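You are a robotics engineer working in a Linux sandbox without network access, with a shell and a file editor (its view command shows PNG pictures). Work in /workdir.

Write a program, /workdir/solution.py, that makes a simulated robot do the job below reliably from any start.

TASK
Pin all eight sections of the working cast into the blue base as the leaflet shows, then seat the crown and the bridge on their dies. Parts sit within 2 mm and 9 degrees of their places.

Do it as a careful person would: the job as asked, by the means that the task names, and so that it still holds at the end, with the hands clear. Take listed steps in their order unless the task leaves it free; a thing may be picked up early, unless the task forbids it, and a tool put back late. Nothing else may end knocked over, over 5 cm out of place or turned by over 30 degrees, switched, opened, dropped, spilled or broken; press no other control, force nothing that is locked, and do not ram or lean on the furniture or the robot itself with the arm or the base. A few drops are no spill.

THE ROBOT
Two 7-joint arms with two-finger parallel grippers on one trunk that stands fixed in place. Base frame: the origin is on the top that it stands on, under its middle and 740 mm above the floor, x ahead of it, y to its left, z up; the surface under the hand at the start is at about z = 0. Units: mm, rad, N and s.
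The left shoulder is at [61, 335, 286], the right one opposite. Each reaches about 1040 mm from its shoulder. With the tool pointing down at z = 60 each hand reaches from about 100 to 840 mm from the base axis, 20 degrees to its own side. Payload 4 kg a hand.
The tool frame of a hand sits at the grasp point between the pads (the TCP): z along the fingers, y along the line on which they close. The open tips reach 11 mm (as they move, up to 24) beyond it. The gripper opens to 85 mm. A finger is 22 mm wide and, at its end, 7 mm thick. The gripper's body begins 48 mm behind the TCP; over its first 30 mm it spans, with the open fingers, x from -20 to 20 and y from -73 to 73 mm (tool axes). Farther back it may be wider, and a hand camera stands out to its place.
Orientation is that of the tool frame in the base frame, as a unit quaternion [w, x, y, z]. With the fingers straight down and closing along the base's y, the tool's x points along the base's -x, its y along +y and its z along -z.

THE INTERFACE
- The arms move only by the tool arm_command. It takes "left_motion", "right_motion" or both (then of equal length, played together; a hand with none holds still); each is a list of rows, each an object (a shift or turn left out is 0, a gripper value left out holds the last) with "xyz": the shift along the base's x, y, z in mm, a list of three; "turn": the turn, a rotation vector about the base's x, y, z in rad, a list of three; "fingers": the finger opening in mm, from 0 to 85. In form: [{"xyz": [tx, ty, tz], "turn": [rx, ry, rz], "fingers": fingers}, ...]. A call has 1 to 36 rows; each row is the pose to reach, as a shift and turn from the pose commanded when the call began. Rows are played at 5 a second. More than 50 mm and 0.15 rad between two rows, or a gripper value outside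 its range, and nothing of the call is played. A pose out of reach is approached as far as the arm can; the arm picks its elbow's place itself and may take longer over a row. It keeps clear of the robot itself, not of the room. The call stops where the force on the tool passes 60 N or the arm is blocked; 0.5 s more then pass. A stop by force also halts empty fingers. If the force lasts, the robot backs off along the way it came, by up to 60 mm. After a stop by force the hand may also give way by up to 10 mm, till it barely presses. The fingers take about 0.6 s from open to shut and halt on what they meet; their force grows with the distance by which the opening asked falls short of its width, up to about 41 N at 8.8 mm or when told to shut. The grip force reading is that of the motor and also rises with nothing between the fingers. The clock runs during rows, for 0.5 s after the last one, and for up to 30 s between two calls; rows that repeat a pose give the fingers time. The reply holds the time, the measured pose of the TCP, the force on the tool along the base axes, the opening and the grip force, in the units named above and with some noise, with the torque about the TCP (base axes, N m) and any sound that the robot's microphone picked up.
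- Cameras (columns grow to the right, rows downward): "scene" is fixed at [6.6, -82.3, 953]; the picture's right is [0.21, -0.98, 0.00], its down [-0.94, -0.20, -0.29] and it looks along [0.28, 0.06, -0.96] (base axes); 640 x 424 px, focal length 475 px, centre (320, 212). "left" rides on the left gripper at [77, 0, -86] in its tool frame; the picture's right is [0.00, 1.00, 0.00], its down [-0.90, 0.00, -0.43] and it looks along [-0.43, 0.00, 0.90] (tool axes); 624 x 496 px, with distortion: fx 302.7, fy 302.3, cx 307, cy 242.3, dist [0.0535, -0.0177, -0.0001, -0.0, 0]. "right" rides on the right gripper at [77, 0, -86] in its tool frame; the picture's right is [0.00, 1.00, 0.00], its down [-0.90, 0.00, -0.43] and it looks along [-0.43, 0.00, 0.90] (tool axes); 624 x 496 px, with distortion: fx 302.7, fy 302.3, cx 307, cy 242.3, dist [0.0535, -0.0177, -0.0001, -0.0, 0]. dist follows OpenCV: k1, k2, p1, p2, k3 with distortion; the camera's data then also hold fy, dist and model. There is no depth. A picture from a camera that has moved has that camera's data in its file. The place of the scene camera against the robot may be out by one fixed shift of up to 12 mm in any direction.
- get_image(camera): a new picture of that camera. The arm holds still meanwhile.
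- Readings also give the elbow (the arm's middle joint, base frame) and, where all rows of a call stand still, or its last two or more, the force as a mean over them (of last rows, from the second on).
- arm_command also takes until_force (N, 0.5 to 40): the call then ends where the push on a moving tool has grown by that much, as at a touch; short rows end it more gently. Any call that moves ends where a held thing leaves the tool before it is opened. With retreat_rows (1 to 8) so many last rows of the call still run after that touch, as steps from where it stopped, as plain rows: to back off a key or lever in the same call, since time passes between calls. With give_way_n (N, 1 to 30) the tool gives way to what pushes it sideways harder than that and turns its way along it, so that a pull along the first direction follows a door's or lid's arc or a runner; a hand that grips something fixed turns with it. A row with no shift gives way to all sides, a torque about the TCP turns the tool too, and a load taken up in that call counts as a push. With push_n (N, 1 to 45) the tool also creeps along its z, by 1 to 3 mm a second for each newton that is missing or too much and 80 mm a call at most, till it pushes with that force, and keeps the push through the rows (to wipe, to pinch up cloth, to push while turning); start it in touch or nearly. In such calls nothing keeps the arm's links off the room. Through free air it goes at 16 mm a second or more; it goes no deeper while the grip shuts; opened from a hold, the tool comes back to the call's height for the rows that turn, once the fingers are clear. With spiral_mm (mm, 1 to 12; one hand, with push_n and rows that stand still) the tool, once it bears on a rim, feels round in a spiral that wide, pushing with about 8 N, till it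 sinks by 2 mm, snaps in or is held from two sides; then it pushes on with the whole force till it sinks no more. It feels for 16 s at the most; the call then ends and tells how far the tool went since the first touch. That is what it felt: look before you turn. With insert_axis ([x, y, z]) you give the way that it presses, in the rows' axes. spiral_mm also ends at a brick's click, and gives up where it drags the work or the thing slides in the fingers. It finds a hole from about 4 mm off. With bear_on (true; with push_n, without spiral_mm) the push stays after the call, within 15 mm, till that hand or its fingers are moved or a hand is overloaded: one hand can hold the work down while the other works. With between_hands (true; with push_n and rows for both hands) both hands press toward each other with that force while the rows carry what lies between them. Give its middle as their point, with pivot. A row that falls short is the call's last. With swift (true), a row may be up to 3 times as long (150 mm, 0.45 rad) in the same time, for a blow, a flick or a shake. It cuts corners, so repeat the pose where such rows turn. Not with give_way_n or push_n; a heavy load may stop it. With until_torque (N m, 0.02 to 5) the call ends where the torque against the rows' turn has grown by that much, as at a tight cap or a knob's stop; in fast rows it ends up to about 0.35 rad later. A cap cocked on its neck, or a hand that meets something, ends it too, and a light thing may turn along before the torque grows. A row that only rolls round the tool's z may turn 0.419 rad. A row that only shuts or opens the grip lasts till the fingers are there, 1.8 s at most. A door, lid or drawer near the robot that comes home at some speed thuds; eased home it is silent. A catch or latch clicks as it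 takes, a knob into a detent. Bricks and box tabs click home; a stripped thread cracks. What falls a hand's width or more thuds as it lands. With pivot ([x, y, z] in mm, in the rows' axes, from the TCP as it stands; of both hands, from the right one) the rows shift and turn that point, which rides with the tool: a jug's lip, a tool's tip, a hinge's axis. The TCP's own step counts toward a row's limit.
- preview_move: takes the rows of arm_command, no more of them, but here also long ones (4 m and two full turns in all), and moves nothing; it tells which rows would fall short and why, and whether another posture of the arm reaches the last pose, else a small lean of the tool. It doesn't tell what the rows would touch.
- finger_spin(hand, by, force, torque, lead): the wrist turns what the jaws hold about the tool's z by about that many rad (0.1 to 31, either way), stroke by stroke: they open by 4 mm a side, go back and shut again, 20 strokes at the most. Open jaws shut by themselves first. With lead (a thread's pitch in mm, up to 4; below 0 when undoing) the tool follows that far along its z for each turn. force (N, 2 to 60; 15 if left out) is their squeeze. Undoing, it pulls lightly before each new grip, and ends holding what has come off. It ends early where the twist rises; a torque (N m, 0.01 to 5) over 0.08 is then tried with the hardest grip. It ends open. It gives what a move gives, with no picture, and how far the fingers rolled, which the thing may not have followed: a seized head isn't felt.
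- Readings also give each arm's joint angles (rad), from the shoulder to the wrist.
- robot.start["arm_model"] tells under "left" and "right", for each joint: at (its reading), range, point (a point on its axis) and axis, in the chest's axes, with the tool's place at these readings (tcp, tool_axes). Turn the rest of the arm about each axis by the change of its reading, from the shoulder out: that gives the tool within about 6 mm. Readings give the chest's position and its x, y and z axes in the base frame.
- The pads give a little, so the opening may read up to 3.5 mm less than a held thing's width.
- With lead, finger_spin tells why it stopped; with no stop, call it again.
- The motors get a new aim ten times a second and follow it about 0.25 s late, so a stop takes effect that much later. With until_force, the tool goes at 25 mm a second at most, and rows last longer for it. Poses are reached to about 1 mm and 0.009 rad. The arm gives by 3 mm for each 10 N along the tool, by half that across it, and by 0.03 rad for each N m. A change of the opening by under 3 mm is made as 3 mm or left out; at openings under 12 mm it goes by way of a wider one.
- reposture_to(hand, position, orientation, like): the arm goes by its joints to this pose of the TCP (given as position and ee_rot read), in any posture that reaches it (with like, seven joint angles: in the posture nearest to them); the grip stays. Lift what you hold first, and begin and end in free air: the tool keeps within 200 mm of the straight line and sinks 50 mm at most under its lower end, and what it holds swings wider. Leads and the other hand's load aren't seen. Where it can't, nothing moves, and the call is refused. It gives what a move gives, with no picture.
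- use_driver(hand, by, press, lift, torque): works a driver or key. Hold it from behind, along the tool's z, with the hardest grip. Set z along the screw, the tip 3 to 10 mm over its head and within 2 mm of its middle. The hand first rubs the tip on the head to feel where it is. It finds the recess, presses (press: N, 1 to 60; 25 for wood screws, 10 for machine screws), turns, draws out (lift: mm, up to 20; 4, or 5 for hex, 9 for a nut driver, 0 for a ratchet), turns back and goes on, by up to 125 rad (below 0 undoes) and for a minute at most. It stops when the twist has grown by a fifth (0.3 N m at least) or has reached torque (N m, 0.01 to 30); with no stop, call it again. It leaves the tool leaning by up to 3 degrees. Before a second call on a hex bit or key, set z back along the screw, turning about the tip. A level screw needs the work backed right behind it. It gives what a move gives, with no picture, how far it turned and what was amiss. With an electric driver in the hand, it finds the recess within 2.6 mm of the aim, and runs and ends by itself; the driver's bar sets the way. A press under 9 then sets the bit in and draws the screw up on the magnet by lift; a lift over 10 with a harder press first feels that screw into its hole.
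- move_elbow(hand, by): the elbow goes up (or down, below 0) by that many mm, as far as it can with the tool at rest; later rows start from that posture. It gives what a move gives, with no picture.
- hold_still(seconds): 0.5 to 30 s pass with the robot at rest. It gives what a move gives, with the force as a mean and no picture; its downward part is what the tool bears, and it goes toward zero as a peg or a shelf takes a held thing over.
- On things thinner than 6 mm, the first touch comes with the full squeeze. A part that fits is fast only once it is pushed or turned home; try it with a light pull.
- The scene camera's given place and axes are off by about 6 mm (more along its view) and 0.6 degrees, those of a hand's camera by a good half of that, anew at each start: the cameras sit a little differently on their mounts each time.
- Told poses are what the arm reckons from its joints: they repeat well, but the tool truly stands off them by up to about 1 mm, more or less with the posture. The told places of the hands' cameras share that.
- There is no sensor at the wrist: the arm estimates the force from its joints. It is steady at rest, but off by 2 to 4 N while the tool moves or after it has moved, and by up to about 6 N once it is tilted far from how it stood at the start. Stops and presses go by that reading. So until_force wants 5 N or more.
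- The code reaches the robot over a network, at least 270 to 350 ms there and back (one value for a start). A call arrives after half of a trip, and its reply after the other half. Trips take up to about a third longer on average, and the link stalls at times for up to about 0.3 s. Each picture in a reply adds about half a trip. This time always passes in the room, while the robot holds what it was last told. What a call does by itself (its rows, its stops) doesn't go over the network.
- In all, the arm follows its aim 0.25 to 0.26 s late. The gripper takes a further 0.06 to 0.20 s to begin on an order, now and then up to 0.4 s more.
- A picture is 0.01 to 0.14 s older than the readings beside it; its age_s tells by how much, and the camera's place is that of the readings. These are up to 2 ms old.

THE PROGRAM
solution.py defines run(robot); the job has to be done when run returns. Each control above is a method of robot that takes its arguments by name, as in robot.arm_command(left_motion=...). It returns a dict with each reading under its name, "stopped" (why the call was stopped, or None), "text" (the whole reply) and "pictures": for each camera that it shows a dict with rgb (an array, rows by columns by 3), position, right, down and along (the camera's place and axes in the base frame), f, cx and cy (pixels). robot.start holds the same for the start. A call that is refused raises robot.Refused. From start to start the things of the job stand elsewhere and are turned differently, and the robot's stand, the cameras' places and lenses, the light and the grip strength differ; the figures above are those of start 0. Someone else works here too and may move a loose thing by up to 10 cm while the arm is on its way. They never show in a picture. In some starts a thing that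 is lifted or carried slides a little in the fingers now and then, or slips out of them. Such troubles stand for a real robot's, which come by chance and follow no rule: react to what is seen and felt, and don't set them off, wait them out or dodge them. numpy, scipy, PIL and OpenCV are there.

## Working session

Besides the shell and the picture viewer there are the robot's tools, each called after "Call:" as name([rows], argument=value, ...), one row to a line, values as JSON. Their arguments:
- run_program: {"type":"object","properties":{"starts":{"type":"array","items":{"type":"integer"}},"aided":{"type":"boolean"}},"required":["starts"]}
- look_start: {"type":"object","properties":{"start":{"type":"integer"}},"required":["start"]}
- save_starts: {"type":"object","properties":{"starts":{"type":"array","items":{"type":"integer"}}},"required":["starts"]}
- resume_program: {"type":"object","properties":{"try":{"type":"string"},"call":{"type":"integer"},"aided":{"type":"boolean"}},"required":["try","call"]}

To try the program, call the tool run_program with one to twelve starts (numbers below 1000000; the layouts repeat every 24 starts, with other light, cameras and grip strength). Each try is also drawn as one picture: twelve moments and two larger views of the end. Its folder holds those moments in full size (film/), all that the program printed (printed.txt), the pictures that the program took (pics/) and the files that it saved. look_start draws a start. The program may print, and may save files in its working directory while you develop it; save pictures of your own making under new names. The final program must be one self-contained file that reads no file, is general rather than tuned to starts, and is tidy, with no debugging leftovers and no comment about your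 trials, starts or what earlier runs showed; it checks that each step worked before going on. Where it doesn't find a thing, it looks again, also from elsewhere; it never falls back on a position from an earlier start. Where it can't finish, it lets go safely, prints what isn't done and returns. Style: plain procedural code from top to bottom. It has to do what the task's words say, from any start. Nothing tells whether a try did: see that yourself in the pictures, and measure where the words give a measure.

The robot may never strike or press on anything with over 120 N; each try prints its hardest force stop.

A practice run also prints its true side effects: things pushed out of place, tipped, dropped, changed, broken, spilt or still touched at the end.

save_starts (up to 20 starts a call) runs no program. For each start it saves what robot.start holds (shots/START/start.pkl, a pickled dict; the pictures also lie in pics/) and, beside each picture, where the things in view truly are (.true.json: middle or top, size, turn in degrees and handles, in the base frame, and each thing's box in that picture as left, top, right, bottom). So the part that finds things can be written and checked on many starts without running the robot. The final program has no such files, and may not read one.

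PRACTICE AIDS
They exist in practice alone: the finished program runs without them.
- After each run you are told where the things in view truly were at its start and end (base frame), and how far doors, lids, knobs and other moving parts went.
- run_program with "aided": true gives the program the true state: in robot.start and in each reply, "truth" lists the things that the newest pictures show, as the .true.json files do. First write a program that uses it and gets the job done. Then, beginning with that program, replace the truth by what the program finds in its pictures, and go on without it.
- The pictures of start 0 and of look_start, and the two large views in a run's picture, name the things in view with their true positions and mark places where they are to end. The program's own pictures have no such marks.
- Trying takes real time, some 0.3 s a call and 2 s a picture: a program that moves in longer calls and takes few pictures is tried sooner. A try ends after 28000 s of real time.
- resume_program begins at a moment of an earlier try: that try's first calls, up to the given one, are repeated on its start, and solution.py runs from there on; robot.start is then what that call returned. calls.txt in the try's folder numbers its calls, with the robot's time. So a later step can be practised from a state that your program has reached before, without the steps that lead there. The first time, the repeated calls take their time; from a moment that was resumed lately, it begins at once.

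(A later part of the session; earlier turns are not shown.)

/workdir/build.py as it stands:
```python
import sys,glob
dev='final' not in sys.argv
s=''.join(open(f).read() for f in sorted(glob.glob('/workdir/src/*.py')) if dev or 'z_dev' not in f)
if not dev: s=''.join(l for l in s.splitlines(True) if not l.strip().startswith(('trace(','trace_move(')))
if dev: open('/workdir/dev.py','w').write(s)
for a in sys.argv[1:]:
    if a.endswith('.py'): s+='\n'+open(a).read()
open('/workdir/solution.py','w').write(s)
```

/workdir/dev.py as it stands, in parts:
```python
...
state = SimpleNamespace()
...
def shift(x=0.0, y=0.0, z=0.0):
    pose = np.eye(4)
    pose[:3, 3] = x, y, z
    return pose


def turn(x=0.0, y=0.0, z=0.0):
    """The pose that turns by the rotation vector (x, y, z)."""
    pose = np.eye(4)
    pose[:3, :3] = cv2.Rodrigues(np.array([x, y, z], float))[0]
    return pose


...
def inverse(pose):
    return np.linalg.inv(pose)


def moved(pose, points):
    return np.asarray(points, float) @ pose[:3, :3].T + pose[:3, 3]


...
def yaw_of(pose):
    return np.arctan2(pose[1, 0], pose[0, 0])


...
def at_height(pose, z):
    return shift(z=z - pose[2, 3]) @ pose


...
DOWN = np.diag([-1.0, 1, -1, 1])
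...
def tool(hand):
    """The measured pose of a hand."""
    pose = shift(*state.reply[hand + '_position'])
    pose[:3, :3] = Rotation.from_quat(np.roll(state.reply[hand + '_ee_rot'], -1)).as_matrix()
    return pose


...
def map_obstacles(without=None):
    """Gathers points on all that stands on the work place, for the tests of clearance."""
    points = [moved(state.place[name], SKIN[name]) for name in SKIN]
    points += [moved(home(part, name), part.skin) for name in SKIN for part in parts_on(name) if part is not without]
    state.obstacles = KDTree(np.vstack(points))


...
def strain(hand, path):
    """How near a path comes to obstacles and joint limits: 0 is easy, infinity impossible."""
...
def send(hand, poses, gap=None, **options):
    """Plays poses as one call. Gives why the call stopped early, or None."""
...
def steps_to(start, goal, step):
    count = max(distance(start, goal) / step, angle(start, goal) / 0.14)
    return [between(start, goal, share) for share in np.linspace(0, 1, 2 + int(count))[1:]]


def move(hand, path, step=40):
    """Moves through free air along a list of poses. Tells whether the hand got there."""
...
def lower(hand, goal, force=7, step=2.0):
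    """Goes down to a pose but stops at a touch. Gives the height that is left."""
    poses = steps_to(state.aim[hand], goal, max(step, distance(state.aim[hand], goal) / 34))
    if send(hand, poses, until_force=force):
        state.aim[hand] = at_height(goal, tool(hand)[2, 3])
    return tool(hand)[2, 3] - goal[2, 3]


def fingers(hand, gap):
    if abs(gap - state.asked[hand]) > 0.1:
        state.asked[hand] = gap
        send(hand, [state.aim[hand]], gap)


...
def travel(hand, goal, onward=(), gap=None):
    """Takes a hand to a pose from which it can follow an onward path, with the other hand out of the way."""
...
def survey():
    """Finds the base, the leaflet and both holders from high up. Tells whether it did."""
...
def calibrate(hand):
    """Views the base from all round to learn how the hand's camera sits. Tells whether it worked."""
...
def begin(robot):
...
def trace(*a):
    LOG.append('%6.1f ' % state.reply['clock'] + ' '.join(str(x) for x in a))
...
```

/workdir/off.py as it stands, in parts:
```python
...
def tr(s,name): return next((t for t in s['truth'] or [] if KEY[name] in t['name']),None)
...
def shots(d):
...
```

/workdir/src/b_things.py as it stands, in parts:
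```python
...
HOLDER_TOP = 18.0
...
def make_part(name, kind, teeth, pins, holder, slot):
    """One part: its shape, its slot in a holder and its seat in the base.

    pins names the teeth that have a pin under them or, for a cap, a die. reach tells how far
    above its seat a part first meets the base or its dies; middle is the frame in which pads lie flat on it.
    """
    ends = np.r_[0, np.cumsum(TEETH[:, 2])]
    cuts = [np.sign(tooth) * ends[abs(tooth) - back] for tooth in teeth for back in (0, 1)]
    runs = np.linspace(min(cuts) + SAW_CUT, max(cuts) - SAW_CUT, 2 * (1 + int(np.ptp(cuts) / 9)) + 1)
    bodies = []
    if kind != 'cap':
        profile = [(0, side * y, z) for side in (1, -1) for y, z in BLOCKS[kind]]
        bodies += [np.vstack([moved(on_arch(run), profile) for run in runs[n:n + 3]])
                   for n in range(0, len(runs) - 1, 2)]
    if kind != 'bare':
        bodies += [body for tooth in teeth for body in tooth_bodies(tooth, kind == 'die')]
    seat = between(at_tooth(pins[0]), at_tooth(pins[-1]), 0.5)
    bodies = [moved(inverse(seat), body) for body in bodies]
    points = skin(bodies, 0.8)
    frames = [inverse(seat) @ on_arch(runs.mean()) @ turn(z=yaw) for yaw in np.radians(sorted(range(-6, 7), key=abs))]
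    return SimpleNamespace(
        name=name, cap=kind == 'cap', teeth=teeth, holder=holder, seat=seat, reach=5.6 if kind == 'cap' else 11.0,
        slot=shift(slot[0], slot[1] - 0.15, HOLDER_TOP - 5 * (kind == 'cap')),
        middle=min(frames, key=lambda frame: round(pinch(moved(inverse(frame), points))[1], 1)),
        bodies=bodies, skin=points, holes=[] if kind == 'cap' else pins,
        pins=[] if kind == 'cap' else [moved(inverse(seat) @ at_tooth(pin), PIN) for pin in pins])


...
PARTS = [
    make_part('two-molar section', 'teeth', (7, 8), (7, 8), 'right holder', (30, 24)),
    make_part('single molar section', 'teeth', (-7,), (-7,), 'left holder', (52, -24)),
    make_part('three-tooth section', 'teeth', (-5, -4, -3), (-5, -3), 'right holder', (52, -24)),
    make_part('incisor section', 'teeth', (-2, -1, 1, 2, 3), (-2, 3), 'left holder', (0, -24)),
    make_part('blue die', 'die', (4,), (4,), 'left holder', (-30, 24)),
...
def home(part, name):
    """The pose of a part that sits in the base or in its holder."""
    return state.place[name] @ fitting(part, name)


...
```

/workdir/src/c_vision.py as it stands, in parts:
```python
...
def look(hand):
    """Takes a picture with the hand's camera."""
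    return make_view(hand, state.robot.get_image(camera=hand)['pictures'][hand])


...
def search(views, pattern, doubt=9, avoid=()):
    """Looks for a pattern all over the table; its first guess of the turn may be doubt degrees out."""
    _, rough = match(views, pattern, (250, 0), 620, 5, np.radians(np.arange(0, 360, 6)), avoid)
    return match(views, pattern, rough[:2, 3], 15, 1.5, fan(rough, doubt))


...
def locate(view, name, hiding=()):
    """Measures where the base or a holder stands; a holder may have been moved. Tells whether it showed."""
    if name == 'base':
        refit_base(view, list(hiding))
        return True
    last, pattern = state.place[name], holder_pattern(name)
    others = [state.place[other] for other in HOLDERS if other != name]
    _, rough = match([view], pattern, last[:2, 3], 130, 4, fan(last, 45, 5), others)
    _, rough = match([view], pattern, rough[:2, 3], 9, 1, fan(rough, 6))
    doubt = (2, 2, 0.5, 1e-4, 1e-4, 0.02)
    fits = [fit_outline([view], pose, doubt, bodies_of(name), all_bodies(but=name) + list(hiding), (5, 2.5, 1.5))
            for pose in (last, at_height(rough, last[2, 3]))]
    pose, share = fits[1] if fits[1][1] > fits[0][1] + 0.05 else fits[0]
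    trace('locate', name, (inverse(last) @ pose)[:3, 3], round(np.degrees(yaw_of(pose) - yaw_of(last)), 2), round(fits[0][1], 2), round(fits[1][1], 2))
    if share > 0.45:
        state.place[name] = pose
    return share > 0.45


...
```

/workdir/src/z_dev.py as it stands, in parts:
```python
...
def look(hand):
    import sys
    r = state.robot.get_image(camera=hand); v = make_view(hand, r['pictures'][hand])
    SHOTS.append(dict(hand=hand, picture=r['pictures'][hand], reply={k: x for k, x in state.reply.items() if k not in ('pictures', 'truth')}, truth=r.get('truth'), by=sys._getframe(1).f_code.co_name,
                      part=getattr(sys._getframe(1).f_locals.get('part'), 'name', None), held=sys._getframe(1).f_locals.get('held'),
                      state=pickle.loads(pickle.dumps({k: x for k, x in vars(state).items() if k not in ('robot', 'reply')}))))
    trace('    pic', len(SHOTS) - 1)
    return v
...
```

```bash
cd /workdir && python summ.py 023; tail -5 runs/023_start26/printed.txt; tail -3 runs/023_start26/calls.txt; tail -4 runs/023_start26/log.txt
```

```text
25  |two-:l 0.4 |sing:r 0.7 |thre:r 1.5 |inci:r 0.9 |blue:r 1.2 |toot:rrllll |gree:r 2.1 SIT(0.68,0.67) |red :r 4.5 |brid:r SLIP <LOST or not picked None> |crow:r 1.6 677.7 58
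26  |two-:l 0.3 |sing:l 0.9 |thre:l 1.3 |inci:l 18.5 H(1.0,0.0,-3°) felt2.5 H(-2.0,-0.0,0°) 1.4 |blue:l 1.0 |toot:l H(1.0,-0.1,-2°) felt3.3 H(-2.1,0.0,0°) 2.8 |gree:l 4.6 |red :l 5.7 SIT(0.6,0.83) |brid: |crow:l 2.1 SIT(0.34,0.41) 531.5 47
28  |two-:r SLIP <LOST or not picked None> |sing:l 0.7 |thre:r 0.7 |inci:l H(2.1,0.1,-3°) felt4.4 H(-2.0,-0.2,3°) 15.7 3.1 |blue:l 15.5 15.6 H(-0.5,-0.4,-3°) 16.1 1.1 |toot:r 12.1 H(-0.1,-0.4,-3°) 0.9 |gree:l 0.6 |red :l H(1.2,-0.3,-2°) felt2.9 H(-1.1,0.3,3°) 0.2 SIT(0.46,0.64) |brid:r 1.3 |crow:l <LOST or not picked None> SLIP 827.7 56
29  |two-:r H(1.6,0.0,-0°) felt3.2 H(-1.6,-0.2,3°) 0.1 |sing:l 0.2 |thre:l 0.7 |inci:l 0.6 |blue:l 0.7 |toot:l 5.0 |gree:l 5.1 SIT(0.55,0.53) |red :l 4.7 |brid:l 1.1 |crow:l SLIP <LOST or not picked None> 677.1 53
30  |two-:l LOC(10,1;0.81) 0.5 |sing:l 0.3 |thre:l 13.1 11.2 12.7 12.4 12.8 12.2 12.1 10.6 <STILL HOLDING> 6.5l 8.7 |inci:l 0.9 |blue:l 0.6 |toot:l H(-0.7,-0.1,-2°) 5.0 |gree:r 5.0 SIT(0.48,0.56) |red :l 4.6 SIT(0.56,0.61) |brid:l 1.7 |crow:l 1.2 815.3 67
31  |two-:r 1.0 |sing:l 0.8 |thre:r 0.3 |inci:l 0.5 |blue:l 15.9 1.2 |toot:r 5.6 |gree:l 4.9 |red :l 5.5 SIT(0.54,0.53) |brid:l 1.6 SIT(0.53,0.6) |crow:l 1.8 751.0 55
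32  |two-:l 0.1 |sing:l 0.1 |thre:l 4.2 |inci:l 0.7 |blue:l 0.4 |toot:l 5.2 |gree:l 4.9 |red :l 5.8 |brid:l SLIP <LOST or not picked None> |crow:l 1.2 532.7 38
34  |two-:r 0.7 |sing:r H(-0.2,-0.0,-3°) 1.3 |thre:r 0.7 |inci:l 1.0 |blue:l 16.4 1.4 |toot:l 6.1 |gree:l 5.2 |red :l 5.4 SIT(0.59,0.6) |brid:l 2.3 SIT(0.48,0.51) |crow:l 1.9 SIT(0.38,0.5) 668.6 56
35  |two-:r 0.6 |sing:ll 0.1 |thre:rr 0.1 |inci:l 0.5 |blue:l 0.5 |toot:r 1.9 |gree:l 4.6 |red :l 5.0 |brid:r 2.0 |crow:r <LOST or not picked None> SLIP 765.0 59
36  |two-:l 0.7 |sing:l H(-0.6,-0.0,-3°) -0.1 |thre:l 1.0 |inci:l 0.2 |blue:l 0.6 |toot:l 5.8 |gree:l 4.7 |red :ll H(-0.7,0.1,-3°) 5.3 |brid:l 1.7 |crow:l 1.0 570.6 56
37  |two-:r 0.8 |sing:r 0.7 SIT(0.48,0.49) |thre:llll |inci:l 0.9 |blue:l 16.3 1.2 |toot:l H(0.2,-0.2,-2°) 6.8 |gree:l 5.5 SIT(0.51,0.61) |red :l 1.2 |brid:l 2.3 SIT(0.46,0.51) |crow:l <LOST or not picked None> SLIP 637.1 57
39  |two-:r SLIP <LOST or not picked None> |sing:l 0.5 |thre:r 0.1 |inci:l 2.3 |blue:l 16.0 H(2.7,-0.0,-0°) felt8.9 2.6 |toot:l 15.4 3.4 |gree:l H(1.1,-0.0,-0°) 17.7 17.4 17.6 17.5 8.0 |red :r 5.2 |brid:l 2.0 |crow:l 2.1 847.5 57
not done ['bridge']
276 529.2 s get_image
277 531.5 s arm_command
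278 532.0 s get_image
 528.7 sitting crown [0.34 0.41 0.33 0.32 0.21]
 531.5     mv l [ 248.5 -170.7  247.6] [ 0.4 -0.1  0.5] F [1.2, 0.2, -0.2] gap 70.3 0.1  
 531.5     pic 56
 531.5 cpu 47
```

```bash
cd /workdir && for s in 25 28 29 32 35 37 39; do echo "--- $s"; grep -B7 -A1 "left the tool" runs/023_start$s/log.txt | grep -v "preview ok\|pic\|locate" | cut -c1-135; done
```

```text
--- 25
 578.1     mv r [104.8  53.2  85.2] [ 0.1 -0.4 -0.1] F [1.1, -0.9, 0.8] gap 20.0 0.0  
 580.6     mv r [104.7  54.4  55.4] [-0.   0.8  0.7] F [-1.5, -1.0, 0.8] gap 20.0 0.1  
 611.9     mv r [104.6  54.5  55.2] [-0.1  0.9  0.5] F [-1.1, -0.7, 0.6] gap 14.1 0.0  
 613.4     mv r [105.5  54.9  56.6] [0.8 1.3 1.9] F [0.6, -0.2, 4.4] gap 10.9 20.3  
 615.1     mv r [104.7  53.7  71.1] [-0.   0.1  0.4] F [0.8, -1.1, -1.9] gap 10.4 18.6  
 619.2     mv r [243.  172.9 149. ] [-0.3  0.6  0.2] F [1.5, -1.4, 0.0] gap 9.1 0.2 stopped in row 14 (right hand): the held thing left
--- 28
 160.3     mv r [ 368.8 -375.9   75.8] [0.4 0.  0.1] F [-1.2, 1.5, 0.9] gap 23.2 0.0  
 162.6     mv r [ 368.2 -376.    44.2] [-0.2 -0.1 -0.3] F [-1.2, 1.7, 0.1] gap 23.2 0.1  
 163.9     mv r [ 368.4 -376.1   44.4] [ 0.  -0.2 -0.1] F [-1.2, 1.8, 0.1] gap 17.1 0.0  
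 165.3     mv r [ 368.4 -376.1   44.3] [ 0.  -0.2 -0.2] F [-1.1, 1.8, 0.2] gap 14.8 16.3  
 167.1     mv r [ 368.4 -376.1   61. ] [ 0.  -0.2  0.5] F [0.0, 0.5, 0.1] gap 14.8 15.9  
 169.1     mv r [ 344.7 -322.5  135.5] [  61.7 -136.7    3.8] F [-0.3, -0.2, -1.2] gap 10.3 0.0 stopped in row 5 (right hand): the held
--
 816.1     mv l [ 133.3 -143.    85. ] [ 0.2  0.1 -0.3] F [-0.5, -1.5, 1.1] gap 19.8 0.1  
 818.6     mv l [ 132.8 -143.1   55.1] [-0.3 -0.   0.3] F [-0.7, -1.6, 1.7] gap 19.8 0.1  
 820.1     mv l [ 132.7 -143.    55.1] [-0.4  0.1  0.3] F [-0.7, -1.6, 1.7] gap 13.7 0.1  
 821.6     mv l [ 134.1 -143.4   58.9] [ 1.  -0.3  4.1] F [-0.4, 0.1, 7.4] gap 3.4 3.6  
 822.9     mv l [ 132.9 -143.   111. ] [ -0.2   0.1 -25. ] F [-0.3, -1.2, 0.4] gap 8.4 0.0 stopped in row 3 (left hand): the held thing
 825.0     mv l [ 132.9 -143.1  110.6] [ 0.  -0.1 -0.4] F [-0.1, -1.3, 1.5] gap 85.1 0.1  
--- 29
 660.0     mv l [ 108.7 -150.9   85.5] [ 0.3  0.2 -0.1] F [-0.4, -1.9, -0.3] gap 19.4 0.1  
 662.5     mv l [ 108.3 -151.3   55. ] [-0.1 -0.2  0.1] F [2.4, -2.5, -0.7] gap 19.4 0.0  
 663.9     mv l [ 108.4 -151.2   54.8] [-0.  -0.1 -0.1] F [2.3, -2.1, -0.9] gap 13.7 0.0  
 665.3     mv l [ 108.4 -151.2   54.8] [-0.  -0.1 -0.1] F [2.2, -1.8, -0.7] gap 11.5 18.0  
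 667.3     mv l [ 108.3 -151.5   71.2] [-0.1 -0.4  0.3] F [0.7, -2.4, -1.8] gap 11.5 18.1  
 671.4     mv l [ 226.7 -155.9  147.2] [0.5 0.1 0.2] F [0.6, -1.2, -1.5] gap 6.1 0.2 stopped in row 16 (left hand): the held thing left
--- 32
 472.5     mv l [ 260.5 -309.7   90.8] [ 0.1 -0.3 -0. ] F [0.0, -1.2, -1.5] gap 20.1 0.1  
 474.3     mv l [ 260.9 -308.9   85.4] [-0.1  0.4 -0.4] F [-0.7, -1.7, -1.5] gap 20.4 0.0  
 476.5     mv l [ 261.1 -309.7   55.1] [ 0.1 -0.4  0.2] F [0.4, 0.2, -1.7] gap 20.1 0.0  
 477.5     mv l [ 261.1 -309.7   55. ] [ 0.1 -0.4  0.1] F [0.2, 0.4, -1.7] gap 14.3 0.1  
 478.9     mv l [ 261.1 -309.7   55. ] [ 0.1 -0.4  0.1] F [0.6, 0.1, -1.7] gap 11.9 17.6  
 480.6     mv l [ 260.5 -309.2   70.9] [-0.5  0.1  0. ] F [0.6, -0.9, -1.4] gap 7.5 0.0 stopped in row 4 (left hand): the held thing le
 484.6     mv l [ 244.6 -228.5  148. ] [0.1 0.1 1. ] F [0.9, -0.7, -0.6] gap 7.5 0.1  
--- 35
 753.2     mv r [158.5 -74.9  86.4] [ 0.3 -0.1 -0.1] F [-1.5, 1.9, 1.0] gap 20.0 0.0  
 755.7     mv r [157.7 -74.7  55.6] [-0.5  0.1  0.3] F [-1.1, 0.1, 1.2] gap 20.0 0.0  
 757.1     mv r [158.  -74.5  55.9] [-0.2  0.3  0.6] F [-0.9, 0.2, 1.0] gap 13.9 0.1  
 758.8     mv r [158.  -74.4  58.5] [-0.2  0.4  3.2] F [1.3, 0.1, 10.1] gap 6.7 6.4  
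 760.3     mv r [158.4 -74.4 117.5] [  0.2   0.4 -18.5] F [-1.9, 1.7, -1.8] gap 7.2 0.0 stopped in row 3 (right hand): the held thing l
 762.4     mv r [158.4 -74.3 117.3] [ 0.   0.1 -0.2] F [-1.6, 2.0, -1.0] gap 85.3 0.1  
--- 37
 624.9     mv l [245.1 -84.2  86.2] [-0.3  0.4 -0.1] F [0.1, -0.1, 2.4] gap 20.5 0.2  
 627.3     mv l [245.7 -84.7  55.6] [ 0.3 -0.1  0.5] F [0.8, -0.5, 2.5] gap 20.5 0.1  
 628.8     mv l [245.7 -84.6  55.3] [ 0.3 -0.   0.2] F [0.8, -0.3, 2.3] gap 13.2 0.1  
 631.1     mv l [246.3 -85.3  58.5] [ 0.9 -0.7  3.4] F [0.8, 1.8, 8.1] gap 9.2 27.8  
 632.5     mv l [244.9 -85.  101.9] [ -0.5  -0.4 -34.1] F [0.2, -0.3, 0.5] gap 7.6 0.1 stopped in row 2 (left hand): the held thing lef
 634.4     mv l [245.1 -85.2 102.1] [ 0.2 -0.2  0.2] F [0.0, 0.1, 0.3] gap 84.8 0.1  
--- 39
 166.4     mv r [ 329.6 -426.5   80.3] [0.3 0.2 0.1] F [-0.8, 0.9, 2.8] gap 23.2 0.2  
 168.6     mv r [ 329.3 -426.6   75.2] [ 0.2 -0.1 -0. ] F [-1.7, 0.3, 3.0] gap 23.2 0.1  
 170.9     mv r [ 328.6 -426.1   44.2] [-0.5  0.4  0.1] F [-1.7, -1.0, 2.7] gap 23.2 0.2  
 172.2     mv r [ 329.  -426.4   44.5] [-0.1  0.1  0.4] F [-1.6, -0.8, 2.4] gap 17.3 0.1  
 173.7     mv r [ 328.9 -426.4   44.4] [-0.2  0.1  0.3] F [-1.6, -0.8, 2.4] gap 14.4 19.4  
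 175.6     mv r [ 329.1 -426.2   60.4] [0.  0.3 0.3] F [-1.0, 0.0, 1.2] gap 11.2 6.0 stopped in row 4 (right hand): the held thing left
 180.3     mv r [ 268.4 -230.9  132.6] [-0.6  0.1  0.4] F [-1.8, 1.5, 1.8] gap 11.2 5.7  
```

```bash
cd /workdir && sed -i "s/if k not in ('robot', 'reply')/if k not in ('robot', 'reply', 'obstacles')/" src/z_dev.py && sed -n '/===== toothless/,/===== green/p' runs/023_start25/log.txt | grep -v "    mv"| cut -c1-260 | head -14; echo; sed -n '/===== three/,/===== inci/p' runs/023_start37/log.txt | grep -v "    mv"| cut -c1-260 | head -12; echo; sed -n '/===== three/,/===== inci/p' runs/023_start30/log.txt | grep -v "preview ok\|pic"| cut -c1-150 | head -48
```

```text
 384.9 ===== toothless section
 384.9 plan 2.3 right [-1. -0.  0.] [ 2.31  0.06 27.05] 14.7 5.6000000000000005
 384.9 preview right hand would fall short: row 8 (row 8: the arm would meet the robot's body; short by 16.0 mm and 0.0 rad; another posture of the arm reaches the last pose)
 395.4 preview ok
 398.1 preview right hand would fall short: row 1 (row 1: the arm would meet the robot's body; short by 16.0 mm and 0.0 rad; another posture of the arm reaches the last pose)
 398.1 plan 2.74 right [-0.99 -0.    0.14] [ 4.8   0.06 28.39] 14.7 2.8000000000000003
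 398.1 preview right hand would fall short: row 5 (row 5: the arm would meet the robot's body; short by 15.0 mm and 0.0 rad; another posture of the arm reaches the last pose)
 402.1 preview ok
 404.8 preview right hand would fall short: row 1 (row 1: the arm would meet the robot's body; short by 15.0 mm and 0.0 rad; another posture of the arm reaches the last pose)
 404.8 plan 2.9 left [1. 0. 0.] [ 2.31  0.06 27.05] 14.7 5.6000000000000005
 423.4 preview ok
 426.1 preview left hand would fall short: row 1 (row 1: the arm would meet the robot's body; short by 16.0 mm and 0.0 rad; another posture of the arm reaches the last pose)
 426.1 plan 3.34 left [ 0.99  0.   -0.14] [ 4.8   0.06 28.39] 14.7 2.8000000000000003
 426.1 preview left hand would fall short: row 5 (row 5: the arm would meet the robot's body; short by 15.0 mm and 0.0 rad; another posture of the arm reaches the last pose)

 239.2 ===== three-tooth section
 239.2 plan 3.75 left [ 0.91 -0.02  0.41] [-8.3   0.03 28.11] 15.9 0.0
 257.6 preview left hand would fall short: row 1, 2 (row 1: the arm would meet the other arm; short by 216.0 mm and 0.244 rad; another posture of the arm reaches the last pose)
 257.6 plan 4.44 left [ 0.85 -0.02  0.53] [-13.02   0.12  28.08] 15.9 0.0
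 259.1 preview left hand would fall short: row 1, 2 (row 1: the arm would meet the other arm; short by 210.0 mm and 0.332 rad; another posture of the arm reaches the last pose)
 259.1 plan 4.45 left [-0.91  0.02 -0.41] [-8.3   0.03 28.11] 15.9 0.0
 259.1 preview left hand would fall short: row 9, 13 (row 9: joint 4 at its end (1 is at the shoulder); short by 34.0 mm and 5.219 rad; another posture of the arm reaches the last pose)
 270.1 preview left hand would fall short: row 1, 2 (row 1: the arm would meet the other arm; short by 216.0 mm and 0.244 rad; another posture of the arm reaches the last pose)
 270.1 plan 4.87 left [-0.85  0.02 -0.53] [-13.02   0.12  28.08] 15.9 0.0
 271.5 preview left hand would fall short: row 1, 2 (row 1: the arm would meet the other arm; short by 210.0 mm and 0.332 rad; another posture of the arm reaches the last pose)
 271.5 ===== incisor section

 220.0 ===== three-tooth section
 220.0 plan 3.85 left [ 0.85 -0.02  0.53] [-13.02   0.12  28.08] 15.9 0.0
 226.8     mv l [  91.9 -210.4  147.1] [-0.6  0.2  0.4] F [0.7, -2.4, 0.4] gap 70.0 0.0  
 226.8 locate right holder [ 0.14 -0.26  0.18] -0.1 0.82 0.82
 229.1     mv l [  92.1 -210.3  147. ] [-0.2  0.3  0.2] F [0.6, -2.5, 0.2] gap 24.0 0.0  
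 230.4     mv l [  92.2 -211.4  141.8] [-0.  -0.7 -0. ] F [-0.3, -1.4, 0.8] gap 24.0 0.1  
 233.7     mv l [  92.2 -210.8   82.6] [-0.  -0.1 -0.3] F [-1.9, -2.3, -0.8] gap 24.0 0.0  
 233.7 locate right holder [ 0.03 -0.19  0.22] 0.1 0.78 0.79
 235.7     mv l [  92.1 -210.8   78.1] [0.  0.  0.2] F [-1.6, -1.5, -0.4] gap 24.0 0.2  
 237.9     mv l [  92.2 -210.4   46.9] [ 0.1  0.4 -0.2] F [-0.6, -1.7, 0.6] gap 24.0 0.0  
 239.2     mv l [  92.2 -210.5   47.4] [0.1 0.3 0.3] F [-0.3, -1.3, 1.1] gap 18.0 0.1  
 240.6     mv l [  92.1 -210.8   47.2] [0.  0.  0.1] F [-0.5, -1.6, 1.1] gap 15.2 18.0  
 242.2     mv l [  91.9 -211.3   63.4] [-0.2 -0.5  0.3] F [0.3, -1.8, -0.1] gap 14.8 17.0  
 245.9     mv l [245.5 -69.7 134.3] [-0.1  0.5  0.1] F [-0.4, -3.1, 0.0] gap 14.8 16.5  
 247.4     mv l [262.6 -95.6 133.8] [-0.1 -0.3 -0.4] F [3.3, -1.9, 0.9] gap 14.8 16.6  
 247.4 held [0.46 0.03 0.01] [ 0.    0.23 -0.05] 0.43 0.35
 247.4 base [0.28 0.06] -0.04 5
 249.7     mv l [245.8 -70.1 120.2] [-0.1  0.3  0.2] F [1.7, -3.3, 0.7] gap 14.8 16.7  
 249.7 base [-0.33 -0.03] -0.04 5
 251.4     mv l [246.3 -70.3 117.1] [ 0.4 -0.2  0.1] F [1.6, -3.1, 0.7] gap 14.8 16.4  
 256.1     mv l [246.1 -70.6 103.1] [ 0.2 -0.5 15.1] F [1.4, -3.6, 0.9] gap 14.8 15.9 TOUCH 
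 256.1 LEFT three-tooth section (0, 0) 13.1 [ 0.26  0.65 13.12]
 257.8     mv l [246.  -69.9 134.4] [0.1 0.2 0.4] F [1.1, -1.5, -1.7] gap 14.8 16.1  
 259.0     mv l [245.9 -69.9 134.2] [-0.   0.2  0.2] F [1.1, -1.6, -1.6] gap 14.8 16.6  
 260.6     mv l [263.1 -95.7 134.2] [-0.  -0.5  0.1] F [0.8, -1.5, -0.7] gap 14.8 16.4  
 260.6 held [-0.29  0.01  0.01] [ 0.    0.15 -0.02] 0.38 0.21
 260.6 base [-0.04  0.12] -0.02 5
 262.7     mv l [246.1 -70.  120.3] [0.3 0.2 0.1] F [1.6, -1.2, 0.3] gap 14.8 16.3  
 262.7 base [ 0.01 -0.16] -0.03 5
 264.6     mv l [245.1 -71.4 117.5] [ 0.1 -0.9  0.3] F [1.3, -1.6, 0.5] gap 14.8 16.6  
 269.4     mv l [244.5 -69.8 101.4] [-0.5  0.7 13.2] F [0.8, -4.1, 0.8] gap 14.8 16.0 TOUCH 
 269.4 LEFT three-tooth section (0.7, 0) 11.2 [ 0.17 -0.92 11.2 ]
 271.0     mv l [245.5 -70.1 134.4] [0.5 0.4 0.2] F [0.2, -1.7, 0.2] gap 14.8 16.8  
 272.2     mv l [245.3 -70.1 134.2] [-0.3  0.1 -0. ] F [0.4, -1.7, 0.1] gap 14.8 15.9  
 273.7     mv l [262.4 -95.9 134.4] [-0.1 -0.4  0.2] F [-0.8, -1.3, -0.7] gap 14.8 16.9  
 273.7 held [0.03 0.05 0.  ] [0.   0.01 0.03] 0.39 0.21
 273.7 base [0.39 0.21] 0.0 5
 275.9     mv l [246.  -70.4 119.4] [ 0.1  0.2 -0.8] F [1.3, -1.4, -0.4] gap 14.8 16.7  
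 275.9 base [-0.41 -0.17] -0.04 5
 277.7     mv l [246.3 -70.5 117. ] [-0.1 -0.6 -0.2] F [1.4, -1.2, -0.5] gap 14.8 16.6  
 282.1     mv l [246.4 -70.  102.9] [ 0.  -0.1 14.7] F [1.2, -1.2, 1.8] gap 14.8 16.6 TOUCH 
 282.1 LEFT three-tooth section (-0.7, 0) 12.7 [ 0.1   0.15 12.71]
 283.7     mv l [246.4 -69.7 134.1] [ 0.   0.2 -0.1] F [0.7, -2.2, 0.6] gap 14.8 16.3  
 284.9     mv l [246.3 -69.7 133.9] [ 0.5  0.5 -0.3] F [0.7, -2.4, 0.5] gap 14.8 16.7  
 286.5     mv l [262.6 -95.9 134.8] [-0.1 -0.3  0.7] F [-1.2, -1.6, 0.1] gap 14.8 17.1  
 286.5 held [-0.08  0.02  0.01] [ 0.    0.12 -0.02] 0.39 0.25
 286.5 base [0.41 0.03] -0.02 5
 288.8     mv l [245.3 -70.8 120.5] [-0.4 -0.1  0.2] F [1.3, -1.8, 1.3] gap 14.8 16.5  
```

```bash
cd /workdir && ls -t exp; ls runs/017_start0; for f in $(ls -t exp/*.py | head -4); do grep -l preview $f; done; cat exp/$(ls -t exp | while read f; do grep -l preview_move exp/$f >/dev/null && echo $f; done | head -1); ls -t *.py | head -20 | tr '\n' ' '
```

```text
seated.py
resume.py
drop.py
probe.py
begin.py
views.py
calls.txt
film
film.png
log.txt
pics
printed.txt
probe.pkl
shots.pkl
solution.py
exp/probe.py
def _run(robot):
    begin(robot)
    rng = np.random.default_rng(int(abs(robot.start['left_position'][0]) * 10))
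    out = []
    def probe(tag, hand, hover, sampler, n, tilts):
        for j7 in -2.2, -0.75, 0.75, 2.2:
            yaw = min(np.radians(np.arange(0, 360, 5)), key=lambda y: abs(solve_arm(hand, hover @ turn(z=y) @ DOWN)[6] - j7))
            if not swing_to(hand, hover @ turn(z=yaw) @ DOWN): continue
            if not move(hand, [at_height(hover, 200) @ turn(z=yaw) @ DOWN], gap=24): continue
            k = 0
            while k < n:
                x, y = sampler(); tilt = np.radians(rng.choice(tilts))
                p = shift(x, y, 44) @ turn(z=yaw + rng.uniform(-.8, .8)) @ DOWN @ shift(z=24) @ turn(y=tilt) @ shift(z=-24)
                j = solve_arm(hand, p)
                if j is None or j[3] > 2.8 or abs(j[6]) > 3: continue
                k += 1
                rows = [as_row(state.aim[hand], q, 24) for q in (shift(z=100) @ p, p)]
                out.append((tag, hand, p, robot.preview_move(**{hand + '_motion': rows})['text'], j, state.reply['left_joint angles'], state.reply['right_joint angles']))
            pickle.dump(out, open('probe.pkl', 'wb'))
    def col(r0, r1):
        def f():
            r, a = rng.uniform(r0, r1), np.radians(rng.uniform(-50, 85)); return 60 + r * np.cos(a), -330 + r * np.sin(a)
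        return f
    mast = lambda: (rng.uniform(40, 150), rng.uniform(-170, 120))
    if robot.start['left_position'][0] > 447 and robot.start['left_position'][0] < 448:
        park('right'); probe('nearpark', 'left', shift(230, -200, 380), col(85, 190), 70, [0, 0, 0, -10, 10, -20, 20, -30, 30])
        swing_to('right', shift(258, -875, 380) @ DOWN); look('right'); probe('farpark', 'left', shift(230, -200, 380), col(85, 190), 70, [0, 0, 0, -10, 10, -20, 20, -30, 30])
    else:
        park('right'); probe('mast', 'left', shift(230, 0, 380), mast, 70, [0, 0, 0, -10, 10, -20, 20, -30, 30])
        park('left'); probe('own', 'right', shift(330, -280, 380), col(90, 260), 40, [0, -10, 10, -20, 20, -30, 30, 40, -40])
        probe('mast', 'right', shift(230, -60, 380), mast, 30, [0, 0, 0, -10, 10, -20, 20, -30, 30])
summ.py solution.py dev.py t17.py off.py t16.py t15.py t14.py t5.py t13.py t12.py ba5.py t11.py t10.py mkresume.py ba4.py model0.py t8.py t9.py build.py 
```

View /workdir/runs/023_start25/film.png

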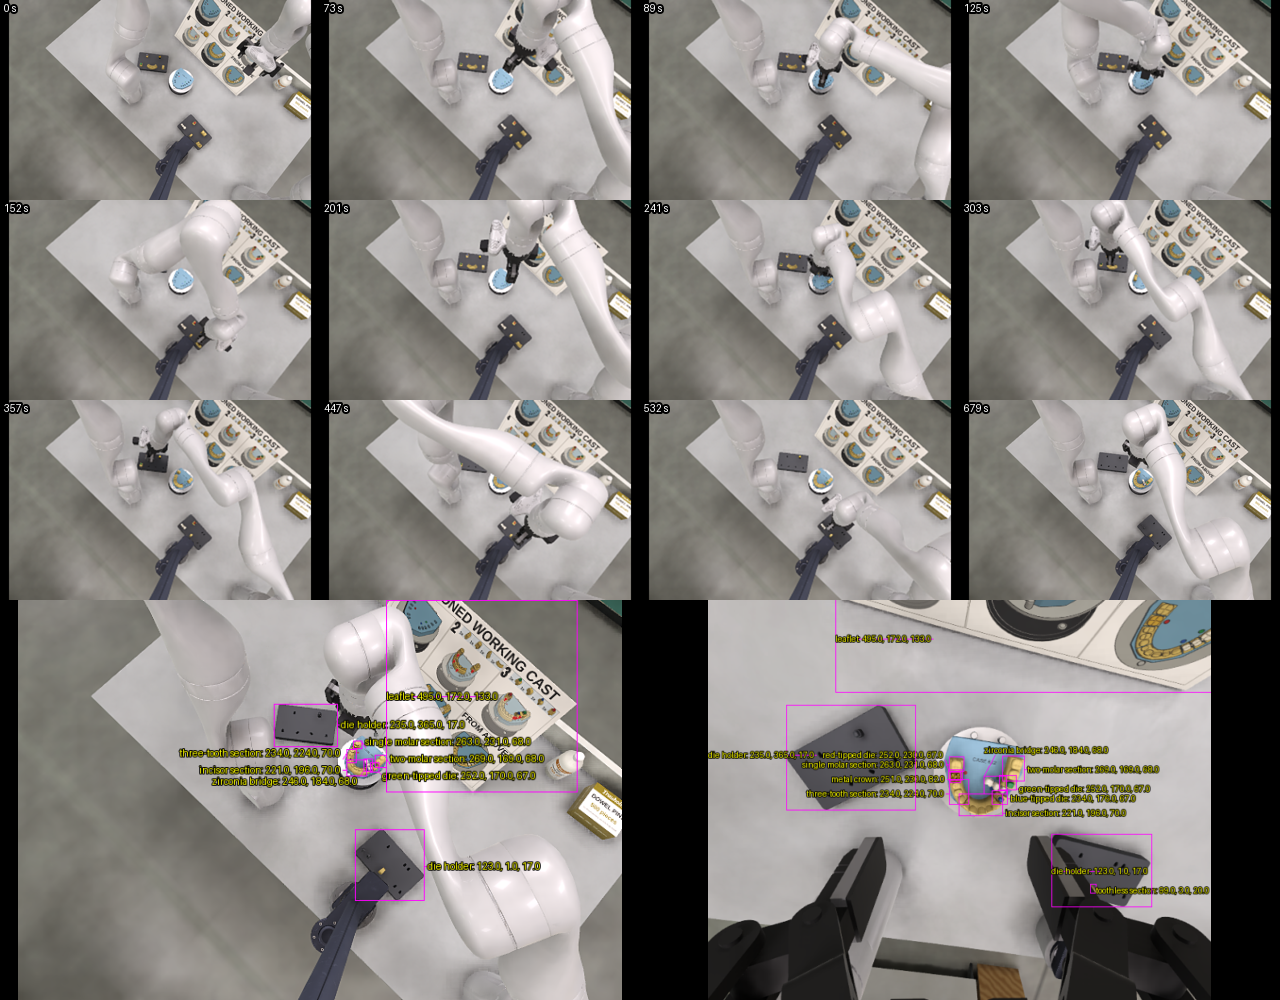

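```bash
cd /workdir && cat > lg.py <<'E'
import sys,re,glob
d,a=sys.argv[1],sys.argv[2]
L=open(glob.glob('/workdir/runs/'+d+'/log.txt')[0]).read().split('\n')
i=next(n for n,l in enumerate(L) if '===== '+a in l); j=next((n for n,l in enumerate(L) if n>i and '=====' in l),len(L))
pat=sys.argv[3] if len(sys.argv)>3 else r'^(?!.*(preview ok|    mv|    pic| base \[))'
for l in L[i:j]:
    if re.search(pat,l): print(l[:int(sys.argv[4]) if len(sys.argv)>4 else 140])
E
python lg.py 023_start39 blue 'held|LEFT|felt|TOUCH|plan|locate|pic'; python lg.py 023_start39 green 'held|LEFT|felt|plan|locate|pic'; python - <<'E'
from off import *
A=shots('023_start39')
for i,s in enumerate(A):
    if s['part'] in('blue die','green die') and s['held'] is not None:
        t=tr(s,s['part']); state.reply=s['reply']; T=tool(s['hand'])
        print(i,s['part'],s['by'],t and (moved(inverse(T),t['centre']),t['tilt'],t['yaw']), moved(s['held'],(0,0,5)))
for s in (A[3],A[-1]):
    for n in ('crown','bridge','red die','two-molar section'): print(tr(s,n))
E
```

```text
 386.9 plan 1.8 left [1. 0. 0.] [ 8.36  0.09 25.95] 14.7 0.0
 392.4     pic 32
 392.4 locate left holder [-0.28 -0.09  0.81] -0.04 0.86 0.86
 399.5     pic 33
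 399.5 locate left holder [-0.24  0.49 -0.57] -0.01 0.8 0.8
 414.6     pic 34
 414.6 held [ 0.37 -0.11 -0.04] [-0.01 -0.25  0.15] 0.55 0.52
 417.2     pic 35
 423.5     mv l [ 242.2 -228.7  104.2] [ 0.7 -1.  18. ] F [-0.6, -1.7, 1.3] gap 14.4 19.5 TOUCH 
 423.5 LEFT blue die (0, 0) 16.0 [ 1.04 -0.43 16.06]
 428.3     pic 36
 428.3 held [ 2.66 -0.13 -0.02] [-0.01 -0.17  0.13] 0.51 0.5
 436.2     mv l [ 275.7 -211.8  108. ] [-0.2 -0.7 15.9] F [-1.2, -1.0, 3.2] gap 14.4 20.0 TOUCH 
 436.2 felt 8.9
 437.8 held [-0.01 -0.09 -0.01] [-0.01 -0.07  0.07] 0.55 0.52
 439.7     pic 37
 448.9     mv l [ 240.5 -227.3   90.7] [0.9 0.2 4.6] F [1.5, -2.3, 1.3] gap 14.4 19.9 TOUCH 
 448.9 LEFT blue die (0.7, 0) 2.6 [0.87 0.6  2.52]
 455.2     pic 38
 515.2 plan 1.48 left [1. 0. 0.] [ 6.77  0.1  25.95] 14.8 0.0
 521.7     pic 46
 521.7 locate left holder [ 0.45 -0.74  0.31] 0.0 0.87 0.87
 528.6     pic 47
 528.6 locate left holder [-0.14  0.48 -0.38] 0.0 0.75 0.76
 544.5     pic 48
 544.5 held [ 1.12 -0.13 -0.03] [-0.01 -0.24  0.09] 0.53 0.54
 547.0     pic 49
 553.0 LEFT green die (0, 0) 17.7 [ 0.81 -0.38 17.69]
 558.0     pic 50
 558.0 held [ 0.13 -0.1   0.03] [-0.01  0.27  0.1 ] 0.55 0.54
 560.4     pic 51
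 566.9 LEFT green die (0.7, 0) 17.4 [ 0.7   0.22 17.36]
 602.6     pic 52
 602.6 held [ 0.01 -0.08  0.01] [-0.    0.05  0.07] 0.53 0.5
 605.5     pic 53
 612.4 LEFT green die (-0.7, 0) 17.6 [ 0.24 -0.03 17.6 ]
 618.0     pic 54
 618.0 held [-0.03 -0.04  0.  ] [-0.    0.03  0.03] 0.54 0.54
 621.1     pic 55
 628.0 LEFT green die (0, 0) 17.5 [ 0.48 -0.15 17.5 ]
 633.8     pic 56
 633.8 held [-0.01  0.01  0.  ] [-0.    0.01  0.02] 0.52 0.5
 636.8     pic 57
 645.3 LEFT green die (1.4, 0) 8.0 [0.86 0.82 7.93]
 653.1     pic 58
34 blue die show_held (array([-9.51,  0.31, 22.33]), 0, -29.0) [-8.58  0.07 21.17]
35 blue die insert (array([-9.27, -0.26, 22.48]), 0, -28.0) [-8.19 -0.04 21.13]
36 blue die show_held (array([-7.43, -0.18, 23.03]), 1, -29.0) [-8.19 -0.04 21.13]
37 blue die insert (array([-8.01,  0.13, 23.12]), 1, -28.0) [-5.52 -0.26 21.1 ]
48 green die show_held (array([-7.8 , -0.52, 23.6 ]), 0, -10.0) [-6.74  0.1  20.93]
49 green die insert (array([-7.72, -0.43, 23.98]), 0, -9.0) [-5.6  -0.02 20.9 ]
50 green die show_held (array([-7.52,  0.24, 23.49]), 0, -9.0) [-5.6  -0.02 20.9 ]
51 green die insert (array([-6.95, -0.06, 23.09]), 0, -9.0) [-5.49 -0.13 20.93]
52 green die show_held (array([-7.41, -0.38, 23.09]), 0, -9.0) [-5.49 -0.13 20.93]
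53 green die insert (array([-7.75, -0.5 , 23.05]), 0, -9.0) [-5.48 -0.21 20.94]
54 green die show_held (array([-8.15, -0.2 , 24.07]), 0, -9.0) [-5.48 -0.21 20.94]
55 green die insert (array([-7.73,  0.16, 23.65]), 0, -9.0) [-5.51 -0.25 20.94]
56 green die show_held (array([-7.37,  0.2 , 23.43]), 0, -9.0) [-5.51 -0.25 20.94]
57 green die insert (array([-7.29, -0.28, 23.98]), 0, -10.0) [-5.52 -0.25 20.94]
{'name': 'metal crown', 'centre': [164.0, -129.0, 32.0], 'size': [11.0, 11.0, 8.0], 'yaw': -100.0, 'tilt': 0, 'foot_top_z': [28.0, 36.0]}
{'name': 'zirconia bridge', 'centre': [289.0, -341.0, 32.0], 'size': [28.0, 13.0, 9.0], 'yaw': -96.0, 'tilt': 0, 'foot_top_z': [28.0, 37.0]}
{'name': 'red-tipped die', 'centre': [335.0, -367.0, 23.0], 'size': [12.0, 15.0, 32.0], 'yaw': -96.0, 'tilt': 0, 'foot_top_z': [7.0, 39.0]}
{'name': 'two-molar section', 'centre': [329.0, -427.0, 24.0], 'size': [23.0, 15.0, 34.0], 'yaw': -96.0, 'tilt': 0, 'foot_top_z': [7.0, 41.0]}
{'name': 'metal crown', 'centre': [251.0, -170.0, 82.0], 'size': [11.0, 11.0, 8.0], 'yaw': -171.0, 'tilt': 0, 'foot_top_z': [78.0, 86.0]}
{'name': 'zirconia bridge', 'centre': [243.0, -227.0, 82.0], 'size': [28.0, 13.0, 9.0], 'yaw': -20.0, 'tilt': 0, 'foot_top_z': [78.0, 87.0]}
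{'name': 'red-tipped die', 'centre': [251.0, -170.0, 67.0], 'size': [12.0, 15.0, 32.0], 'yaw': -171.0, 'tilt': 0, 'foot_top_z': [51.0, 83.0]}
{'name': 'two-molar section', 'centre': [269.0, -232.0, 68.0], 'size': [23.0, 15.0, 34.0], 'yaw': -3.0, 'tilt': 0, 'foot_top_z': [51.0, 85.0]}
```

```bash
cd /workdir && cat > err.py <<'E'
import sys,glob,re,numpy as np
np.set_printoptions(precision=2,suppress=True)
R=[]
for f in glob.glob('/workdir/runs/'+sys.argv[1]+'*/log.txt'):
    L=open(f).read().split('\n')
    for i,l in enumerate(L):
        if l[7:].startswith('LEFT'):
            g=lambda l:[float(x) for x in re.findall(r'\[([^\]]*)\]',l)[1].split()]
            e=[float(x) for x in re.findall(r'\[([^\]]*)\]',l)[0].split()]
            mv=[x for x in L[:i] if x[7:].startswith('    mv')]
            R.append(e+g(mv[-1])[:2]+g(mv[-2])[:2])
R=np.array(R); ok=R[:,2]<9.4
print(len(R),ok.sum(),'part-frame err ok',R[ok,:2].std(0),np.abs(R[ok,:2]).max(0),'fail',R[~ok,:2].std(0))
print('end',R[:,3:5].std(0),'hover',R[:,5:7].std(0),'corr',np.corrcoef(R[:,3:5].ravel(),R[:,5:7].ravel())[0,1])
E
python err.py 023
```

```text
133 110 part-frame err ok [0.43 0.35] [1.71 0.82] fail [0.4  0.35]
end [0.37 0.37] hover [0.29 0.31] corr 0.03310056448993523
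```

```bash
cd /workdir && python - <<'E'
p='src/b_things.py'; s=open(p).read()
s=s.replace("name=name, cap=kind == 'cap', teeth=teeth, holder=holder, seat=seat, reach=5.6 if kind == 'cap' else 11.0,",
"name=name, cap=kind == 'cap', teeth=teeth, holder=holder, seat=shift(z=1.0 * (kind == 'cap')) @ seat,\n        reach=4.6 if kind == 'cap' else 11.0,")
open(p,'w').write(s)
p='src/c_vision.py'; s=open(p).read()
s=s.replace("doubt = (2, 2, 0.5, 1e-4, 1e-4, 0.02)","doubt = (2, 2, 1e-3, 1e-5, 1e-5, 0.02)")
s=s.replace("for pose in (last, at_height(rough, last[2, 3]))]","for pose in (last, rough)]")
open(p,'w').write(s)
E
cat > exp/drag.py <<'E'
def _run(robot):
    begin(robot); survey(); map_obstacles()
    hand='right'; calibrate(hand); rng=np.random.default_rng(0); R=[]
    fingers(hand,14)
    for k in range(36):
        p=PARTS[k%10]; goal=min([shift(z=50)@home(p,'base')@turn(z=a)@DOWN for a in (0,np.pi)],key=lambda g:strain(hand,[g]))
        if not np.isfinite(strain(hand,[goal])) or not travel(hand,shift(z=30)@goal): continue
        e0=(tool(hand)-goal)[:2,3]
        lower(hand,shift(z=15)@goal,step=2); e1=(tool(hand)-goal)[:2,3]
        c=(0,1,0.7)[k%3]
        lower(hand,shift(*-c*e1,4)@goal,step=1); e2=(tool(hand)-goal)[:2,3]
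        lower(hand,shift(*-c*e1,-5)@goal,step=1); e3=(tool(hand)-goal)[:2,3]
        R.append(np.r_[c,e0,e1,e2,e3])
    R=np.array(R); np.save('R.npy',R)
    name='right holder'
    for force,d in (8,(30,0)),(20,(-20,20)),(12,(0,-25)):
        fingers(hand,70)
        def spot(): return min([state.place[name]@shift(-3,14,HOLDER_TOP+24)@turn(z=a)@DOWN for a in np.radians(range(0,360,90))],key=lambda g:strain(hand,[g]))
        travel(hand,shift(z=95)@spot()); locate(look(hand),name); fingers(hand,0); g=spot()
        travel(hand,shift(z=40)@g); trace('left',lower(hand,shift(z=-3)@g))
        send(hand,steps_to(state.aim[hand],shift(*d)@state.aim[hand],3),push_n=force); trace(state.reply['text'][:300])
        state.aim[hand]=tool(hand); move(hand,[shift(z=95)@tool(hand)]); fingers(hand,70)
        b=state.place[name]; locate(look(hand),name); trace('DRAG',force,d,(state.place[name]-b)[:2,3],np.degrees(yaw_of(state.place[name])-yaw_of(b)))
E
python build.py exp/drag.py
```

```text
(no output)
```

Call:
run_program(starts=[25], aided=true)

```text
start 25: the program ran to its end; ended at 637 s after 260 calls; force stops 0; side effects: none; picture: runs/024_start25/film.png
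truly, at the start (base frame, mm): green-tipped die middle [185.0, 392.0, 23.0], turned -54.0 degrees; incisor section middle [213.0, 348.0, 26.0], turned -54.0 degrees; single molar section middle [246.0, 308.0, 24.0], turned -54.0 degrees; blue-tipped die middle [237.0, 403.0, 23.0], turned -54.0 degrees; metal crown middle [272.0, 354.0, 32.0], turned -54.0 degrees; zirconia bridge middle [105.0, 54.0, 32.0], turned -96.0 degrees; three-tooth section middle [94.0, -49.0, 26.0], turned -96.0 degrees; red-tipped die middle [150.0, 28.0, 23.0], turned -96.0 degrees; two-molar section middle [144.0, -32.0, 24.0], turned -96.0 degrees; leaflet middle [495.0, 172.0, 133.0], turned -94.0 degrees; die hardener bottle middle [562.0, -140.0, 55.0], turned -96.0 degrees; die holder middle [123.0, 1.0, 17.0], turned -96.0 degrees; die holder middle [235.0, 365.0, 17.0], turned -54.0 degrees; dowel pins box middle [542.0, -270.0, 25.0], turned -87.0 degrees
truly, at the end (base frame, mm): green-tipped die middle [185.0, 392.0, 23.0], turned -54.0 degrees; incisor section middle [213.0, 348.0, 26.0], turned -54.0 degrees; single molar section middle [246.0, 308.0, 24.0], turned -54.0 degrees; blue-tipped die middle [237.0, 403.0, 23.0], turned -54.0 degrees; metal crown middle [272.0, 354.0, 32.0], turned -54.0 degrees; zirconia bridge middle [107.0, 41.0, 32.0], turned -97.0 degrees; toothless section middle [100.0, -9.0, 20.0], turned -97.0 degrees; three-tooth section middle [94.0, -61.0, 26.0], turned -97.0 degrees; red-tipped die middle [151.0, 14.0, 23.0], turned -97.0 degrees; two-molar section middle [144.0, -46.0, 24.0], turned -97.0 degrees; die holder middle [124.0, -13.0, 17.0], turned -97.0 degrees; leaflet middle [495.0, 172.0, 133.0], turned -94.0 degrees; die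 holder middle [235.0, 365.0, 17.0], turned -54.0 degrees; die hardener bottle middle [562.0, -140.0, 55.0], turned -96.0 degrees
```

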